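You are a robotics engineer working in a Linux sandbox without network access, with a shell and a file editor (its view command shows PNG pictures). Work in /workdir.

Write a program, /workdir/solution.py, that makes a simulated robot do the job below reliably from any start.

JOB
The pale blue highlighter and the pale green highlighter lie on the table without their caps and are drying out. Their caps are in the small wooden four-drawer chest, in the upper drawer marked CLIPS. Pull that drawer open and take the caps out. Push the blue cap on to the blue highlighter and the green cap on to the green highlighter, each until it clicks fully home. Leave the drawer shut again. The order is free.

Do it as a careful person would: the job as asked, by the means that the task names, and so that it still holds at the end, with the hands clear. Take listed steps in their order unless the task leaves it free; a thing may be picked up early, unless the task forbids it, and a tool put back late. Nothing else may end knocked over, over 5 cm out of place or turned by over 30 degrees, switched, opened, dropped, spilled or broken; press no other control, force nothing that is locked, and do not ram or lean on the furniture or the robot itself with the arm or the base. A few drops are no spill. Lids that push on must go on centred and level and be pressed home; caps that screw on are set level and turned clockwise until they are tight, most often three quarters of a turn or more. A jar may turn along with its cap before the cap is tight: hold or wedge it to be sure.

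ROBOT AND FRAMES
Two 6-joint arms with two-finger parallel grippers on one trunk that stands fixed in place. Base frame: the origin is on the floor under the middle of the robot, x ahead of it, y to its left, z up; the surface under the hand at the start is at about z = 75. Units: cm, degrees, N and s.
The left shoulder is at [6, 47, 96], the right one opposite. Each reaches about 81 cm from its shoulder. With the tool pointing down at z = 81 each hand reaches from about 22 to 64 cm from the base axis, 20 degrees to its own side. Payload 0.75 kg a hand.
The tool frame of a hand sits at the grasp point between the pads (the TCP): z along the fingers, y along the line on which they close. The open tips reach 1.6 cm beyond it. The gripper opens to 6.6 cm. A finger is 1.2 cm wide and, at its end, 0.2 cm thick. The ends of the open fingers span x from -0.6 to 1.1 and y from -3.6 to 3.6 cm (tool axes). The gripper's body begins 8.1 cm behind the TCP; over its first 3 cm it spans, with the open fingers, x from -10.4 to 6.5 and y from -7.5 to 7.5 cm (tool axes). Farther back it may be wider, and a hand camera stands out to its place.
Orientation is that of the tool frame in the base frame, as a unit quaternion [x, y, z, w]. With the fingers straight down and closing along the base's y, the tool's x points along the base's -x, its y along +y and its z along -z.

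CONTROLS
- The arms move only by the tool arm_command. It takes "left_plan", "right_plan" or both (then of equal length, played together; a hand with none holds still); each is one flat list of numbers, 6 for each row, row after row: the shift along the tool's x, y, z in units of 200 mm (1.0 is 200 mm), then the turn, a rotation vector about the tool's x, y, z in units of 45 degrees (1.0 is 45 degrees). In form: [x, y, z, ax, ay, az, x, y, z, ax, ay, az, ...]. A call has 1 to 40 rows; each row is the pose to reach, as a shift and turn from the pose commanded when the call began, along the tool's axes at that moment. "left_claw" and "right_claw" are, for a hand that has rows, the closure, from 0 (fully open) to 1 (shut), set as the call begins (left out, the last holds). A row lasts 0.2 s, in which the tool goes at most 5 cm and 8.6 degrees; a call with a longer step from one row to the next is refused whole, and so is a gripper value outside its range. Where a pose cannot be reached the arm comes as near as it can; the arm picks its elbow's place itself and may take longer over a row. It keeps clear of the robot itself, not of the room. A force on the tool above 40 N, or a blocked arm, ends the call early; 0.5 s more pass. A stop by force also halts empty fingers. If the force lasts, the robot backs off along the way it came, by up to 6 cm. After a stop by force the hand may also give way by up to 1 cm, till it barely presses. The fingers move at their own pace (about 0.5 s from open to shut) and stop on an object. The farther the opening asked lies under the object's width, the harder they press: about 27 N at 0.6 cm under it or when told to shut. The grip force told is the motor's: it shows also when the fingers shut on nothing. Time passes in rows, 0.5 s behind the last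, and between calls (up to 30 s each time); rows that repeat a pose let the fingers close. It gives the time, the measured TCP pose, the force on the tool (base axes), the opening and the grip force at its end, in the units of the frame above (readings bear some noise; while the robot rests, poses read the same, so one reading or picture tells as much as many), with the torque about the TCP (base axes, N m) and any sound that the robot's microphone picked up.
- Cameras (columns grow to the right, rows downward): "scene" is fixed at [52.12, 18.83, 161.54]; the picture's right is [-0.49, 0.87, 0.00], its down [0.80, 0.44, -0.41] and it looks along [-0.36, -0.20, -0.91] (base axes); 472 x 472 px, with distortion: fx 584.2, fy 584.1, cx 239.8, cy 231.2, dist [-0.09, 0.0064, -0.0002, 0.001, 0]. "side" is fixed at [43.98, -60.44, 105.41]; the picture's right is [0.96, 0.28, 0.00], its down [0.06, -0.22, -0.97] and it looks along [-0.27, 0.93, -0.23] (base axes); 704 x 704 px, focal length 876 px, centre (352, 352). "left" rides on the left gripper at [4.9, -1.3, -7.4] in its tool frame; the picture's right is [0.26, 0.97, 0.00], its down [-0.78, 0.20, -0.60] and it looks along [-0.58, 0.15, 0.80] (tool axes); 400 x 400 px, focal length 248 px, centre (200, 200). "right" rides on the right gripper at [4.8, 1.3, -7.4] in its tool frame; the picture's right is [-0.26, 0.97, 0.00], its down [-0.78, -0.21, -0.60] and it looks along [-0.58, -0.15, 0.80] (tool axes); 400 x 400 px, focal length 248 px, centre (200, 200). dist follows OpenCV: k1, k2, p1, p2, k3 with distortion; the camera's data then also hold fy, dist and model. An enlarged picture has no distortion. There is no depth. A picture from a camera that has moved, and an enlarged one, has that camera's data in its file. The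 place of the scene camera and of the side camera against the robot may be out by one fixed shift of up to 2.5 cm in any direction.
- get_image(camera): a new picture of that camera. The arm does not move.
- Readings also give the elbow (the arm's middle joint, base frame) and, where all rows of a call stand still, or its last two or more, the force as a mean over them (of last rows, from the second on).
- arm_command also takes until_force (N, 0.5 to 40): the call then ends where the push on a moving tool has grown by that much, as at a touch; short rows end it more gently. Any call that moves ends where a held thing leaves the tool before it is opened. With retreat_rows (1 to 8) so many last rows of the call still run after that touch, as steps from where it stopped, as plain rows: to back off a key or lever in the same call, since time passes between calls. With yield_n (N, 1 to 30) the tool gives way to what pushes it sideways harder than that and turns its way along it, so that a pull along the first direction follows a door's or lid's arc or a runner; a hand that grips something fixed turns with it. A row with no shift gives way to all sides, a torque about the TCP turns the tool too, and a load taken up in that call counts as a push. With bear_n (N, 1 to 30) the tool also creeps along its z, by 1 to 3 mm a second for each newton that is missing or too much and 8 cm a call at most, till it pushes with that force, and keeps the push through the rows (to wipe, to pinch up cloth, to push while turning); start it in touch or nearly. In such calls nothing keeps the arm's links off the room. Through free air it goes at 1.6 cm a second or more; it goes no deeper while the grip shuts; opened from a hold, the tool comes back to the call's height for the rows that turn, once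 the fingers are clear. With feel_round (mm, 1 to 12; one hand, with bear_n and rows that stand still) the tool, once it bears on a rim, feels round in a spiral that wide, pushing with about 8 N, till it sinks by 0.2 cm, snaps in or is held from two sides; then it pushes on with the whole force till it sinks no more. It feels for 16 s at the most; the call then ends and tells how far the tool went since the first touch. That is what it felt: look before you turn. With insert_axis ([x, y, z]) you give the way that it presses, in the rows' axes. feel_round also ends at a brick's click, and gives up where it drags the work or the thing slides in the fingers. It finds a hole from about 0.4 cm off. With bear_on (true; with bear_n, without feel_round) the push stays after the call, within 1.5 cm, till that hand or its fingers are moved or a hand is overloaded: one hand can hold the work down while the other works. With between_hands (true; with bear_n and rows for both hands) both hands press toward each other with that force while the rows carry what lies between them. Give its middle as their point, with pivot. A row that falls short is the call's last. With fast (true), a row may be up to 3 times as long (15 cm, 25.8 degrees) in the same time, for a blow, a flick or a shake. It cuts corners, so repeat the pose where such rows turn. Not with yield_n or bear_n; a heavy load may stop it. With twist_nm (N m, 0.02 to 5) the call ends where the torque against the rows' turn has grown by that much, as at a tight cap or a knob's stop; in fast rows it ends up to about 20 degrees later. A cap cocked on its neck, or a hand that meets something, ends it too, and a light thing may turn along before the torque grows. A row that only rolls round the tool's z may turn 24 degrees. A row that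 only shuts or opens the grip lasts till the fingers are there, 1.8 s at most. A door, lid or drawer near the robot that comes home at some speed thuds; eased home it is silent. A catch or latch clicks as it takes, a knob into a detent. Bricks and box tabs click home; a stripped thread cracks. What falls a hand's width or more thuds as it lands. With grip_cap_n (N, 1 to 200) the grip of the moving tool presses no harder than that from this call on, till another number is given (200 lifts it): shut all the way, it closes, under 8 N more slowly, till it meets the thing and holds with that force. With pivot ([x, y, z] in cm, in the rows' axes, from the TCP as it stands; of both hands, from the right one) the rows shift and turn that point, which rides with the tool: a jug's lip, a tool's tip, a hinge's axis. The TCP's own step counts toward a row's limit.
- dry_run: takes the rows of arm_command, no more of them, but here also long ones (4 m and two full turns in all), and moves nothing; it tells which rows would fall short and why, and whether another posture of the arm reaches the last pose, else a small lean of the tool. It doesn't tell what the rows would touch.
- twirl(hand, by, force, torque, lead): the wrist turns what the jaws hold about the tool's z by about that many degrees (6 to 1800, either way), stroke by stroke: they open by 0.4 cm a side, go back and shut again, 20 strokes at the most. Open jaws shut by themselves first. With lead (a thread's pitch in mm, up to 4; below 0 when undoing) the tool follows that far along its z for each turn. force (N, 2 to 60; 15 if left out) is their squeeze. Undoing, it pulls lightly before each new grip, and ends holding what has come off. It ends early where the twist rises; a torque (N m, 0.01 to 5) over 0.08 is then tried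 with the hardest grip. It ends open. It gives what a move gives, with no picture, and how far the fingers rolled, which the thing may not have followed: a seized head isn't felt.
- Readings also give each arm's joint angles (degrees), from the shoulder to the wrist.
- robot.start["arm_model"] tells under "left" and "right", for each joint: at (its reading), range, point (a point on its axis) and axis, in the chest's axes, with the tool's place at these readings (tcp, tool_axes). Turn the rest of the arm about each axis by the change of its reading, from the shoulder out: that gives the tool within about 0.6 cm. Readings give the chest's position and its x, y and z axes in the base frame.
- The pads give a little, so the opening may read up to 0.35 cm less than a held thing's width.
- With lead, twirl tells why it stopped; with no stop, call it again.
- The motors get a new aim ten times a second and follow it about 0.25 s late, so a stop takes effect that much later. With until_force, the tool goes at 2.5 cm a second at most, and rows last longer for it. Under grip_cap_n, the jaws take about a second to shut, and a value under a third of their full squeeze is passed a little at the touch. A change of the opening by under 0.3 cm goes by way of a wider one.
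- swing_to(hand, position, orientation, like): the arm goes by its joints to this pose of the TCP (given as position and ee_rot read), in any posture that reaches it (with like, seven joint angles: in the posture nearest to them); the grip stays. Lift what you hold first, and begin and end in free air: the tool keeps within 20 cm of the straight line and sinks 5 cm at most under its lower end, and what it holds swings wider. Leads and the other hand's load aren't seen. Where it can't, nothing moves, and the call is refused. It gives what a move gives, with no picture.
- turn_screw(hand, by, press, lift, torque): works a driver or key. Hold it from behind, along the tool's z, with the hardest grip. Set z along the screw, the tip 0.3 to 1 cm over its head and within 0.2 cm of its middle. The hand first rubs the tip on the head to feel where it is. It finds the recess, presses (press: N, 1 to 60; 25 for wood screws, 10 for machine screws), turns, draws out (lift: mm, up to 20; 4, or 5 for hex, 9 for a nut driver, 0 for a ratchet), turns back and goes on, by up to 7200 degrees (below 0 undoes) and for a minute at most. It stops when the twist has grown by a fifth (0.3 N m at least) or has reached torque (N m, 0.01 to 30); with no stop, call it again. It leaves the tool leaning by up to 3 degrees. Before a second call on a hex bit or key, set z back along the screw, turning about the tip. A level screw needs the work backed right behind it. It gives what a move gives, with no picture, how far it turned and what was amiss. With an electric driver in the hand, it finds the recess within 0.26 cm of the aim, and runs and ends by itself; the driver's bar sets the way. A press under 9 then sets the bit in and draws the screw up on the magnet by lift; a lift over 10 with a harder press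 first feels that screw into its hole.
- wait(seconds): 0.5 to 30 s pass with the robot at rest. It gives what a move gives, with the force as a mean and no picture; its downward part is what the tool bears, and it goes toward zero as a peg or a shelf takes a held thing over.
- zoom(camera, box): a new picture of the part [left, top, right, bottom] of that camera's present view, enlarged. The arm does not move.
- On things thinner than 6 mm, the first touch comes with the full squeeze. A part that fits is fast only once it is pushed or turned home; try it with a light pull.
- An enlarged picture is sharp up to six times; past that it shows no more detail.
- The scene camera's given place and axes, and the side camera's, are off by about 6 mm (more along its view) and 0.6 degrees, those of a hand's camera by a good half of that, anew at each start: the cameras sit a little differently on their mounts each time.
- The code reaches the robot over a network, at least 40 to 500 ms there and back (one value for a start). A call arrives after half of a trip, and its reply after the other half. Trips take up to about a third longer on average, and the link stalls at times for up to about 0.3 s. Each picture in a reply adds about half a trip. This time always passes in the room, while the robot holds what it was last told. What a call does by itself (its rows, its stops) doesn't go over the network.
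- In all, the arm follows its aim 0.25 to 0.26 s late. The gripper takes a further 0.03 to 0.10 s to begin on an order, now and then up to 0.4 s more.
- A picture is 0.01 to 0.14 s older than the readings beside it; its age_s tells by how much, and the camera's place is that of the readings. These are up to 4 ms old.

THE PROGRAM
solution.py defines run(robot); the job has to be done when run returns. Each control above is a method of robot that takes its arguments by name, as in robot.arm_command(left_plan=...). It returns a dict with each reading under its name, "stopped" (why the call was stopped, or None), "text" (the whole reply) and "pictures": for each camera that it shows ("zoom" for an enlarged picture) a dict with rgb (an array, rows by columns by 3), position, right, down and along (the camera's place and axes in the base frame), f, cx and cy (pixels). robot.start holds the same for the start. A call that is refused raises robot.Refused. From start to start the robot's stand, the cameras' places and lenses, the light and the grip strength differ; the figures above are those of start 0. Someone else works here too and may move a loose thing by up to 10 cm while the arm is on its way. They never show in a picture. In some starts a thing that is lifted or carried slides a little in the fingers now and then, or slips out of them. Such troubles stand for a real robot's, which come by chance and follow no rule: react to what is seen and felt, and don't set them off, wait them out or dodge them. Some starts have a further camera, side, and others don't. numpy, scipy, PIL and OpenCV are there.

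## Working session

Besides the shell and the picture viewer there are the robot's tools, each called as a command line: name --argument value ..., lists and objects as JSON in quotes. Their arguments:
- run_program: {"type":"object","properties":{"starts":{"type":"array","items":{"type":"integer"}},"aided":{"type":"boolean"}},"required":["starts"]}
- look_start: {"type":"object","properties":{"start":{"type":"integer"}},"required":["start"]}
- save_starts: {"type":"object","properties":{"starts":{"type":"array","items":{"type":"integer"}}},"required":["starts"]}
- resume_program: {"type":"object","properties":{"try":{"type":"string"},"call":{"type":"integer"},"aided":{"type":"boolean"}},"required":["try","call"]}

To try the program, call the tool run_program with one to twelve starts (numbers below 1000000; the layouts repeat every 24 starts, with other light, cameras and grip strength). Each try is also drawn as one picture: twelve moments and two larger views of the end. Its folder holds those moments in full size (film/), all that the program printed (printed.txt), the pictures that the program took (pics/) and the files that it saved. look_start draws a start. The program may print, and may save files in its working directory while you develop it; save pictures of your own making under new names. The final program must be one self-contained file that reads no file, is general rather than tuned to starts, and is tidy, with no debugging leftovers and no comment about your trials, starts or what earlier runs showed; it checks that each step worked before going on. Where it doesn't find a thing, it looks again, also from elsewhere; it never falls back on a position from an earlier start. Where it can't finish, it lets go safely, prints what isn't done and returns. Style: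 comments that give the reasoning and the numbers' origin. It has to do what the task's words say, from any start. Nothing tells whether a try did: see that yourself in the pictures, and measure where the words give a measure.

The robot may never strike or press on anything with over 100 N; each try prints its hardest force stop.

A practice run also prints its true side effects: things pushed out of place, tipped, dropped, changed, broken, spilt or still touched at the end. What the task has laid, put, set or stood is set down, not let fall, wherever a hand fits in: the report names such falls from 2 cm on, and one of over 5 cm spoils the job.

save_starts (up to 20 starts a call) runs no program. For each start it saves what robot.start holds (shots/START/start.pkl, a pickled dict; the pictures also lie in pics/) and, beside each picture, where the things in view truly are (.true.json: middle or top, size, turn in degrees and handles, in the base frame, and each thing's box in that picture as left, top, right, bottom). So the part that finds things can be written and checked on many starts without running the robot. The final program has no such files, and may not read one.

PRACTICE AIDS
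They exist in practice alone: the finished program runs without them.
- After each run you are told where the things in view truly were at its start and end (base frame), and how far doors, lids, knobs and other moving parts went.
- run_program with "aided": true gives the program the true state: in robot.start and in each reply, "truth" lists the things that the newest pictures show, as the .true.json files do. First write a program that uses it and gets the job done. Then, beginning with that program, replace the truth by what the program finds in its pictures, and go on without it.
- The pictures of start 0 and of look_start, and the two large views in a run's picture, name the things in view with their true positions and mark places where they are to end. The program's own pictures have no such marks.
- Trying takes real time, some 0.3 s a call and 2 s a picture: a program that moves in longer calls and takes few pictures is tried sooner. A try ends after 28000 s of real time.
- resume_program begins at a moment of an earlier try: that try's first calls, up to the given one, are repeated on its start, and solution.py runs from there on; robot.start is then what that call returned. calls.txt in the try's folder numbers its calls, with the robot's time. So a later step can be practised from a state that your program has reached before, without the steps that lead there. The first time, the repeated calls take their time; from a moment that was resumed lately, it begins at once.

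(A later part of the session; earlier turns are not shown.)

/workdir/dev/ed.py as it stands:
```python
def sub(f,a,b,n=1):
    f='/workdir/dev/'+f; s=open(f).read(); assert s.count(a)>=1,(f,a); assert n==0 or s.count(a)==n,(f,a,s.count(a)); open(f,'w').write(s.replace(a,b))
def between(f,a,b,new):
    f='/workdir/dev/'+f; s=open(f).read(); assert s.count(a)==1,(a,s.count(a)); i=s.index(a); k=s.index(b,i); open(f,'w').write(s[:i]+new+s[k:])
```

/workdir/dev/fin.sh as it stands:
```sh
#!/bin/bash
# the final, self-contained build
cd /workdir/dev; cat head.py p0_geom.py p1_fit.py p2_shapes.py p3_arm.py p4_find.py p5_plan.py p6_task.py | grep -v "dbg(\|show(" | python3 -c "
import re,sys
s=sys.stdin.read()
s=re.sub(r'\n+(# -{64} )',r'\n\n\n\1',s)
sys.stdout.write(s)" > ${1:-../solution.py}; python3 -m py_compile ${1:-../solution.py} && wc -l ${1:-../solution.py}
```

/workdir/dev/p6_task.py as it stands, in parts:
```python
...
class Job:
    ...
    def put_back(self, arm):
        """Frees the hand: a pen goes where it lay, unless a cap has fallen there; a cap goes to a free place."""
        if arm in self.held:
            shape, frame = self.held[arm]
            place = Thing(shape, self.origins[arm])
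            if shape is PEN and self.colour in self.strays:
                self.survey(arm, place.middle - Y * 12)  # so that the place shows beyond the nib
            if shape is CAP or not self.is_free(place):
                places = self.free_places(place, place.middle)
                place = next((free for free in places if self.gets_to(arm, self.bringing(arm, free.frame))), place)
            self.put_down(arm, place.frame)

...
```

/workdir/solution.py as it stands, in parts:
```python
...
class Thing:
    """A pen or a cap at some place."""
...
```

```bash
cd /workdir/dev && python3 - <<'EOF'
from ed import *
sub("p6_task.py", """            shape, frame = self.held[arm]
            place = Thing(shape, self.origins[arm])""", """            shape = self.held[arm][0]
            place = Thing(shape, self.origins[arm])""")
EOF
cp head.py p[0-6]_*.py bak11/ && ./fin.sh && python3 lint.py ../solution.py; cp ../solution.py cand_045.py; cd ..; sed -n 1,445p solution.py
```

```text
1991 ../solution.py
UNDEFINED  y
UNDEFINED  z
UNDEFINED  side
UNDEFINED  yaw
unused def run
unused global run
"""Caps two highlighters with the caps from the drawer marked CLIPS, lays them back and shuts the drawer.

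The left hand finds the chest, reads its labels, pulls the drawer open and takes a cap; the right hand takes the pen
of that colour. The hands meet low over the table, lead the nib into the cap and press till it snaps.

The arms read their poses up to 2 cm and 6 degrees off, and their forces 10 N or more, while the nib has 2 mm of play.
So every place comes from the hands' own cameras, from ever nearer, by laying known shapes on the edges in their
pictures. A step that does not work out raises Trouble, and the job goes on from how things are found to be then.
"""

import copy
from contextlib import suppress
from functools import partial
from itertools import islice, product

import cv2
import numpy as np
from scipy.ndimage import gaussian_filter1d, map_coordinates
from scipy.spatial import ConvexHull
from scipy.spatial.transform import Rotation

X, Y, Z = np.eye(3)


# ---------------------------------------------------------------- poses (4 x 4 matrices; cm, degrees)

def turn(vector):
    return Rotation.from_rotvec(vector, degrees=True).as_matrix()


def turn_vector(matrix):
    return Rotation.from_matrix(matrix).as_rotvec(degrees=True)


def unit(vector):
    return np.asarray(vector, float) / np.linalg.norm(vector)


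def angle(a, b):
    return np.degrees(np.arccos(np.clip(unit(a) @ unit(b), -1, 1)))


def pose(position=(0, 0, 0), axes=np.eye(3)):
    result = np.eye(4)
    result[:3, :3], result[:3, 3] = axes, position
    return result


def inverse(frame):
    return pose(-frame[:3, :3].T @ frame[:3, 3], frame[:3, :3].T)


def carry(frame, points):
    """Points given in the frame, in the axes that the frame itself is given in."""
    return np.asarray(points, float) @ frame[:3, :3].T + frame[:3, 3]


def moved(frame, shift, rotation=(0, 0, 0)):
    """The frame shifted, and turned about its own origin, both along the outer axes."""
    return pose(frame[:3, 3] + shift, turn(rotation) @ frame[:3, :3])


def nudged(frame, step):
    """The frame shifted by step[:3] and turned by step[3:6] along its own axes."""
    return frame @ pose(step[:3], turn(step[3:6]))


def difference(goal, frame):
    """The shift and the turn, as one vector of six, with which moved() takes the frame to the goal."""
    return np.r_[goal[:3, 3] - frame[:3, 3], turn_vector(goal[:3, :3] @ frame[:3, :3].T)]


def line(start, goal, pace, swing):
    """Poses on the straight way from start to goal, so many cm and degrees apart at most."""
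    shift, rotation = np.split(difference(goal, start), 2)
    count = int(np.ceil(max(np.linalg.norm(shift) / pace, np.linalg.norm(rotation) / swing, 1)))
    return [moved(start, shift * share, rotation * share) for share in np.linspace(0, 1, count + 1)]


def heading(vector):
    return np.degrees(np.arctan2(vector[1], vector[0]))


def hand_axes(yaw, lean):
    """Fingers down and closing along y, then leant with the tips forward, then turned about the vertical."""
    return turn(Z * yaw) @ turn(-Y * lean) @ np.diag([-1.0, 1.0, -1.0])


# ---------------------------------------------------------------- pictures and the fit of shapes to their edges

class Picture:
    """A picture of a hand's camera, which has no distortion; .frame has the columns right, down, along and place."""

    def __init__(self, data):
        u, _, v = np.linalg.svd(np.column_stack([data["right"], data["down"], data["along"]]))
        self.frame = pose(data["position"], u @ v)
        self.f, self.centre = data["f"], np.array([data["cx"], data["cy"]])
        self.rgb = np.asarray(data["rgb"], np.float32)
        self.size = len(self.rgb)
        self.hidden = []  # convex solids that hide what lies behind them, in the frame's outer axes

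    def without(self, solids):
        result = copy.copy(self)
        result.hidden = self.hidden + list(solids)
        return result

    def project(self, points):
        local = (np.asarray(points, float) - self.frame[:3, 3]) @ self.frame[:3, :3]
        return local[..., :2] / np.maximum(local[..., 2:], 0.5) * self.f + self.centre

    def scale(self, point):
        """How many px a cm comes to at that point."""
        return self.f / np.linalg.norm(point - self.frame[:3, 3])

    def inside(self, pixels, margin=0):
        return ((pixels > margin) & (pixels < self.size - margin)).all(-1)

    def mask(self, solids, grow=0):
        result = np.zeros((self.size, self.size), np.uint8)
        for solid in solids:
            hull = cv2.convexHull(np.round((self.project(solid) - 0.5) * 8).astype(np.int32))
            cv2.fillConvexPoly(result, hull, 1, shift=3)
        kernel = cv2.getStructuringElement(cv2.MORPH_ELLIPSE, (2 * abs(grow) + 1,) * 2)
        return (cv2.dilate if grow > 0 else cv2.erode)(result, kernel) > 0

    def resample(self, image, points):
        """What the image (of this picture's size) shows at a grid of points in space; 0 outside it."""
        pixels = (self.project(points) - 0.5).astype(np.float32)
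        return cv2.remap(image.astype(np.float32), pixels[..., 0], pixels[..., 1], cv2.INTER_LINEAR)


def sample(image, pixels, order=1):
    return map_coordinates(image, [pixels[..., 1] - 0.5, pixels[..., 0] - 0.5], order=order, mode="nearest")


def outline(picture, solids, frame, spacing=4.0):
    """Points on the outline of convex solids given in the frame, with their outward normals in the picture."""
    hulls = []
    for solid in solids:
        pixels = picture.project(carry(frame, solid))
        order = cv2.convexHull(pixels.astype(np.float32), returnPoints=False).ravel()
        side = np.roll(pixels[order], -1, 0) - pixels[order]
        length = np.linalg.norm(side, axis=1) + 1e-9
        hulls.append((solid[order], pixels[order], np.c_[side[:, 1], -side[:, 0]] / length[:, None], length))
    points, normals = [], []
    for corners, _, normal, length in hulls:
        ends = np.cumsum(length)
        along = np.arange(spacing / 2, ends[-1], max(spacing, ends[-1] / 600))
        k = np.searchsorted(ends, along)
        share = 1 - (ends[k] - along) / length[k]
        local = corners[k] + share[:, None] * (np.roll(corners, -1, 0)[k] - corners[k])
        pixels = picture.project(carry(frame, local))
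        free = np.ones(len(k), bool)
        for other, other_pixels, other_normal, _ in hulls:
            if other is not corners:
                free &= ((pixels[:, None] - other_pixels) * other_normal).sum(-1).max(1) > 1.5
        points.append(local[free])
        normals.append(normal[k][free])
    return np.vstack(points), np.vstack(normals)


def wireframe(picture, solids, frame, spacing=4.0):
    """Like outline, but with the visible creases between facets too."""
    camera = carry(inverse(frame), picture.frame[:3, 3])
    hulls, ends = [ConvexHull(solid) for solid in solids], []
    for hull in hulls:
        facet, corner = np.nonzero(hull.neighbors > np.arange(len(hull.neighbors))[:, None])
        pair = hull.equations[[facet, hull.neighbors[facet, corner]]]
        facing = (pair @ np.r_[camera, 1] > 0).sum(0)
        shown = (facing == 1) | (facing == 2) & ((pair[0, :, :3] * pair[1, :, :3]).sum(1) < 0.87)  # 30 degrees
        ends.append(hull.points[hull.simplices[facet[:, None], (corner[:, None] + (1, 2)) % 3]][shown])
    ends = np.vstack(ends)
    side = np.diff(picture.project(carry(frame, ends)), axis=1)[:, 0]
    length = np.linalg.norm(side, axis=1) + 1e-9
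    total = np.cumsum(length)
    along = np.arange(spacing / 2, total[-1], max(spacing, total[-1] / 1200))
    k = np.searchsorted(total, along)
    points = ends[k, 1] + ((total[k] - along) / length[k])[:, None] * (ends[k, 0] - ends[k, 1])
    free = np.ones(len(k), bool)
    for hull in hulls:  # a point is hidden if its line of sight enters a solid, taken a hair smaller, before it
        near, far = (at @ hull.equations[:, :3].T + hull.equations[:, 3] + 0.01 for at in (camera, points))
        share = near / np.where(near == far, 1e-9, near - far)
        free &= np.where(near > far, share, 0).max(1) > np.where(near <= far, share, 1).min(1).clip(max=1)
    return points[free], (side[:, ::-1] * (1, -1) / length[:, None])[k][free]


class Sight:
    """A shape in one picture, where a measure drawn from the colours falls off across the shape's outline.

    A fall counts as an edge from contrast (per px) on; that is set a little above the grain of that measure.
    """

    lines = staticmethod(outline)

    def __init__(self, picture, solids, measure, contrast, margin=3):
        self.picture, self.solids, self.contrast = picture, solids, contrast
        self.image = measure(cv2.GaussianBlur(picture.rgb, (0, 0), 0.8))
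        self.blocked = picture.mask(picture.hidden, margin)

    def fall(self, lines, side):
        """How steeply the measure falls along lines of points half a pixel apart, averaged to both sides."""
        profile = sum(sample(self.image, lines + k * side) for k in (-1, 0, 1)) / 3
        return -2 * gaussian_filter1d(profile, 1.5, axis=1, order=1, mode="nearest")

    def edges(self, frame, reach):
        """The shape's points in view, their normals, where the steepest fall near each lies, and if it is clear."""
        points, normals = self.lines(self.picture, self.solids, frame)
        pixels = self.picture.project(carry(frame, points))
        keep = self.picture.inside(pixels, 3) & ~sample(self.blocked, pixels, 0)
        points, normals, pixels = points[keep], normals[keep], pixels[keep]
        steps = np.arange(-reach - 2, reach + 2.01, 0.5)
        across = pixels[:, None] + steps[:, None] * normals[:, None]
        fall = self.fall(across, normals[:, None, ::-1] * (1.5, -1.5))
        fall[sample(self.blocked, across, 0) | ~self.picture.inside(across, 1)] = 0
        peak = (fall >= np.roll(fall, 1, 1)) & (fall >= np.roll(fall, -1, 1)) & (np.abs(steps) <= reach)
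        score = fall * peak * (1 - 0.5 * (steps / reach) ** 2)
        best, rows = np.clip(score.argmax(1), 1, len(steps) - 2), np.arange(len(points))
        before, top, after = (fall[rows, best + k] for k in (-1, 0, 1))
        offset = steps[best] + np.clip(0.25 * (before - after) / np.minimum(before - 2 * top + after, -1e-9), -0.5, 0.5)
        return points, normals, pixels + offset[:, None] * normals, (score[rows, best] > 0) & (top > self.contrast)

    def evidence(self, pixels, normals, blur):
        """How much each pixel looks like an edge with that normal, give or take blur pixels."""
        across = normals * max(2.5, blur)
        fall = sample(self.image, pixels - across, 0) - sample(self.image, pixels + across, 0)
        return np.clip(fall, 0, 20 * self.contrast)

    def scores(self, frame, shifts, step):
        """How well the shape fits in the frame after each of the shifts, which are step apart."""
        points, normals = self.lines(self.picture, self.solids, frame, 7.0)
        pixels = self.picture.project(carry(frame, points) + shifts[:, None])
        evidence = self.evidence(pixels, normals, 0.8 * step * self.picture.scale(frame[:3, 3]))
        return (evidence * (self.picture.inside(pixels) & ~sample(self.blocked, pixels, 0))).mean(-1)

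    def sweep(self, guesses, axes, reach, step):
        """The guesses, best first, each shifted along the axes by up to reach (three numbers) to where it fits best."""
        shifts = grid(reach, step) @ axes.T
        scores = np.array([self.scores(guess, shifts, min(step)) for guess in guesses])
        return [moved(guesses[k], shifts[scores[k].argmax()]) for k in np.argsort(-scores.max(1))]


class CloseSight(Sight):
    """A shape so near that its facets show. A shaded facet may be darker than what is behind it, and a crease stronger
    than the outline beside it; so all edges are modelled, and any change of colour across them counts."""

    lines = staticmethod(wireframe)

    def __init__(self, picture, solids):
        super().__init__(picture, solids, lambda rgb: np.stack([brightness(rgb), 1.5 * coolness(rgb)]), 0.012)
        self.blocked |= cv2.erode((picture.rgb.min(-1) > 240).astype(np.uint8), np.ones((9, 9))) > 0  # overexposed
        self.maps = {}

    def fall(self, lines, side):
        profiles = [sum(sample(image, lines + k * side) for k in (-1, 0, 1)) / 3 for image in self.image]
        return 2 * np.linalg.norm(gaussian_filter1d(np.array(profiles), 1.5, axis=2, order=1, mode="nearest"), axis=0)

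    def edge_maps(self, size):
        """For each of 12 directions, the edges that face that way, widened by size px; weak ones count nearly fully."""
        down, right = np.gradient([cv2.GaussianBlur(image, (0, 0), 0.8) for image in self.image], axis=(1, 2))
        whole, maps = np.sqrt((right ** 2 + down ** 2).sum(0)) + 1e-9, []
        for way in np.arange(12) * np.pi / 12:
            part = np.linalg.norm(right * np.cos(way) + down * np.sin(way), axis=0)
            edges = ((part / whole) ** 8 * whole ** 2 / (whole ** 2 + 0.025 ** 2)).astype(np.float32)
            maps.append(cv2.GaussianBlur(cv2.dilate(edges, np.ones((size // 2 * 2 + 1,) * 2)), (0, 0), size / 2))
        return np.array(maps)

    def evidence(self, pixels, normals, blur):
        size = int(np.clip(round(blur), 1, 6))
        if size not in self.maps:
            self.maps[size] = self.edge_maps(size)
        column, row = np.clip(pixels, 0, self.picture.size - 1).astype(int).transpose(2, 0, 1)
        way = np.round(np.arctan2(normals[:, 1], normals[:, 0]) * 12 / np.pi).astype(int) % 12
        return self.maps[size][way, row, column] - 0.15  # a point in view with no edge at it counts against


def toward(picture, point):
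    """Axes across and along the line of sight to the point."""
    ray = unit(point - picture.frame[:3, 3])
    across = unit(np.cross(picture.frame[:3, 1], ray))
    return np.column_stack([across, np.cross(ray, across), ray])


def grid(reach, step):
    return box(*(np.arange(-(far // near), far // near + 1) * near for far, near in zip(reach, step)))


def leant(frame, reach, step):
    """The frame turned about its own axes in all ways, by up to reach (three numbers)."""
    return [nudged(frame, np.r_[0, 0, 0, lean]) for lean in grid(reach, [step] * 3)]


def rivals(shifts, scores, count):
    """The best-scoring shifts that lie over 0.8 cm apart in their first two numbers, that is, across the view."""
    for _ in range(count):
        best = shifts[scores.argmax()]
        yield best
        scores = np.where(np.linalg.norm((shifts - best)[:, :2], axis=1) < 0.8, -np.inf, scores)


def best_of(fits, enough):
    """The fit with the most points for it over those against it; or the first that is good enough and well in view."""
    tried = []
    for fit in fits:
        tried.append(fit)
        if fit.overall > enough and fit.seen.sum() > 0.7 * tried[0].seen.sum():
            return fit
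    return max(tried, key=lambda fit: fit.seen.sum() * (fit.overall - 0.4))


class Fit:
    """Finds the numbers x that lay shapes on their edges.

    place(x) gives one frame for each sight; spread is how far each number is expected to lie from 0. For each
    sight .seen counts its outline points in view and .share tells which part of them has an edge within 1.5 px.
    That share is the test of every find: a right fit has 0.8 or more, less where shade or glare takes an edge away.
    """

    EDGE_NOISE = 2.0  # px; well over one point's scatter, since neighbours along an edge err together

    def __init__(self, sights, place, spread, reaches, start=None):
        spread = np.asarray(spread, float)
        x = np.zeros(len(spread)) if start is None else np.array(start, float)
        for reach in reaches:
            edges = [sight.edges(frame, reach) for sight, frame in zip(sights, place(x))]

            def misses(values):
                return np.concatenate([
                    ((sight.picture.project(carry(frame, points)) - found) * normals).sum(1)
                    for sight, frame, (points, normals, found, _) in zip(sights, place(values), edges)])

            clear = np.concatenate([edge[3] for edge in edges])
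            miss = misses(x)
            slope = np.column_stack([(misses(x + step) - miss) / 1e-3 for step in np.diag(spread * 1e-3)])
            step = np.zeros(len(x))
            for width in np.geomspace(1.5 * reach, max(1.0, reach / 4), 6):  # stray edges lose their weight by and by
                weight = clear / (1 + ((miss + slope @ step) / width) ** 2) ** 2 / max(self.EDGE_NOISE, reach / 2) ** 2
                normal = slope.T @ (weight[:, None] * slope) + np.eye(len(x))
                step = -np.linalg.solve(normal, slope.T @ (weight * miss) + x / spread)
            x = x + step * spread
        good = np.split(clear & (np.abs(misses(x)) < 1.5), np.cumsum([len(edge[0]) for edge in edges])[:-1])
        self.x, self.frames = x, place(x)
        self.seen = np.array([len(part) for part in good])
        self.share = np.array([part.sum() / max(len(part), 1) for part in good])
        self.overall = self.share @ self.seen / max(self.seen.sum(), 1)


def fit_near(sight, guess, spread):
    """The fit of one shape from a guess that is within a few px."""
    return Fit([sight], lambda x: [nudged(guess, x)], spread, (6, 4, 3, 3))


def brightness(rgb):
    return np.log(rgb.mean(-1) + 12)


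def darkness(rgb):
    return -brightness(rgb)


def blueness(rgb):
    """Wood and brass reflect little blue, so paper and pale plastic stand out against them in it."""
    return np.log(rgb[..., 2] + 12)


def woodness(rgb):
    """Red less blue, against the brightness round about: a ratio pixel by pixel would shift blurred edges."""
    return (rgb[..., 0] - rgb[..., 2]) / cv2.GaussianBlur(rgb[..., 0] + rgb[..., 2] + 20, (0, 0), 8)


def coolness(rgb):
    """Pale blue and pale green against wood, however each is shaded."""
    return np.log((rgb[..., 1] + rgb[..., 2]) / 2 + 8) - np.log(rgb[..., 0] + 8)


def narrowing(picture, point, slack):
    """Reaches for a fit, in px: from what a slack of so many cm comes to at that point, down to 3."""
    return np.r_[np.geomspace(max(slack * picture.scale(point), 3), 3, 6), 3]


# ---------------------------------------------------------------- shapes (measured in enlarged pictures)

TABLE = 75.0  # as the robot's data give it


def box(xs, ys, zs):
    return np.array([(x, y, z) for x in xs for y in ys for z in zs], float)


def cube(half):
    return box(*[(-half, half)] * 3)


def stacked(*sections):
    """A convex solid through cross-sections, each given as (z, corners in x and y)."""
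    return np.array([(x, y, z) for z, corners in sections for x, y in corners])


def circle(diameter):
    around = np.radians(np.arange(0, 360, 15))
    return diameter / 2 * np.c_[np.cos(around), np.sin(around)]


def octagon(*corners):
    return [(i * x, j * y) for x, y in corners for i in (-1, 1) for j in (-1, 1)]


# Pen and cap share one frame once the cap is home: its origin is at the pen's shoulder and the cap's mouth, z runs
# from the pen's tail to the cap's closed end, x across the thin way and y across the wide way.
THIN, WIDE, BARREL, NOSE, CAP_LENGTH = 1.2, 1.5, 9.05, 2.13, 3.6
OCTAGON, CAP_END = octagon((THIN / 2, 0.34), (0.26, WIDE / 2)), octagon((0.42, 0.55), (0.18, WIDE / 2))
FACETS = (0, 40, 90, -40)  # the ways in which the octagon's pairs of flats face
PEN = [stacked((-BARREL, OCTAGON), (-0.04, OCTAGON)),
       box((-THIN / 2, THIN / 2), (-WIDE / 2, WIDE / 2), (-0.04, 0)),
       stacked((0, circle(0.84)), (1.15, circle(0.84)), (1.58, circle(0.52))),
       box((-0.12, 0.12), (-0.2, 0.2), (1.58, NOSE))]
CAP = [stacked((0, OCTAGON), (2.75, OCTAGON), (CAP_LENGTH, CAP_END))]
CAPPED = [stacked((-BARREL, OCTAGON), (2.75, OCTAGON), (CAP_LENGTH, CAP_END))]

# The chest's frame has its origin at the foot of the front's middle, x into the chest, y to the left and z up.
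CHEST = box((0, 15), (-12.5, 12.5), (0, 15))
COLUMN, ROW = 6.1, 7.2  # the drawers lie this far to either side of the middle, and this far above each other
LABEL_Z, KNOB_Z = 12.88, 10.5  # of the upper drawers: the label's middle and that of the knob's head
LABEL = box((-0.08,), (-2.5, 2.5), (-0.75, 0.75))
LABELS = [LABEL + (0, y, z) for y in (-COLUMN, COLUMN) for z in (LABEL_Z, LABEL_Z - ROW)]
TRAVEL, DRAWER_FLOOR = 11.0, 8.2
FRONT, TRAY = box((0, 0.65), (-5.7, 5.7), (7.85, 14.3)), box((0.65, 12), (-5.5, 5.5), (7.85, 13.5))
RIMS, TOP = [box((0.65, 12), (5.1 * side, 5.5 * side), (13.5,)) for side in (-1, 1)], CHEST[1::2]  # lit from above

TIP = np.array([0.42, 0.0, 1.61])  # the middle of the fingers' ends in the tool frame


def fingers(opening):
    """In the tool frame: the fingers' ends, which have straight edges, and hulls round their roots."""
    def solid(side, *levels):  # each level: the way back from the tip, the way back that sets its width, thickness
        return np.array([(x, side * (opening / 2 + y), TIP[2] - back) for back, spread, thick in levels
                         for x in (-0.07 - 0.35 * spread, 0.91 + 0.2 * spread) for y in (0.1 * back, thick)])
    return ([solid(side, (0, 0, 0.15), (4, 4, 1.98)) for side in (-1, 1)],
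            [solid(side, (3.7, 3.7, 1.85), (5, 5.5, 2.4), (6.2, 6.6, 2.6), (9, 6, 2.7)) for side in (-1, 1)])


# ---------------------------------------------------------------- the arms

class Trouble(Exception):
    """A step did not work out."""
```

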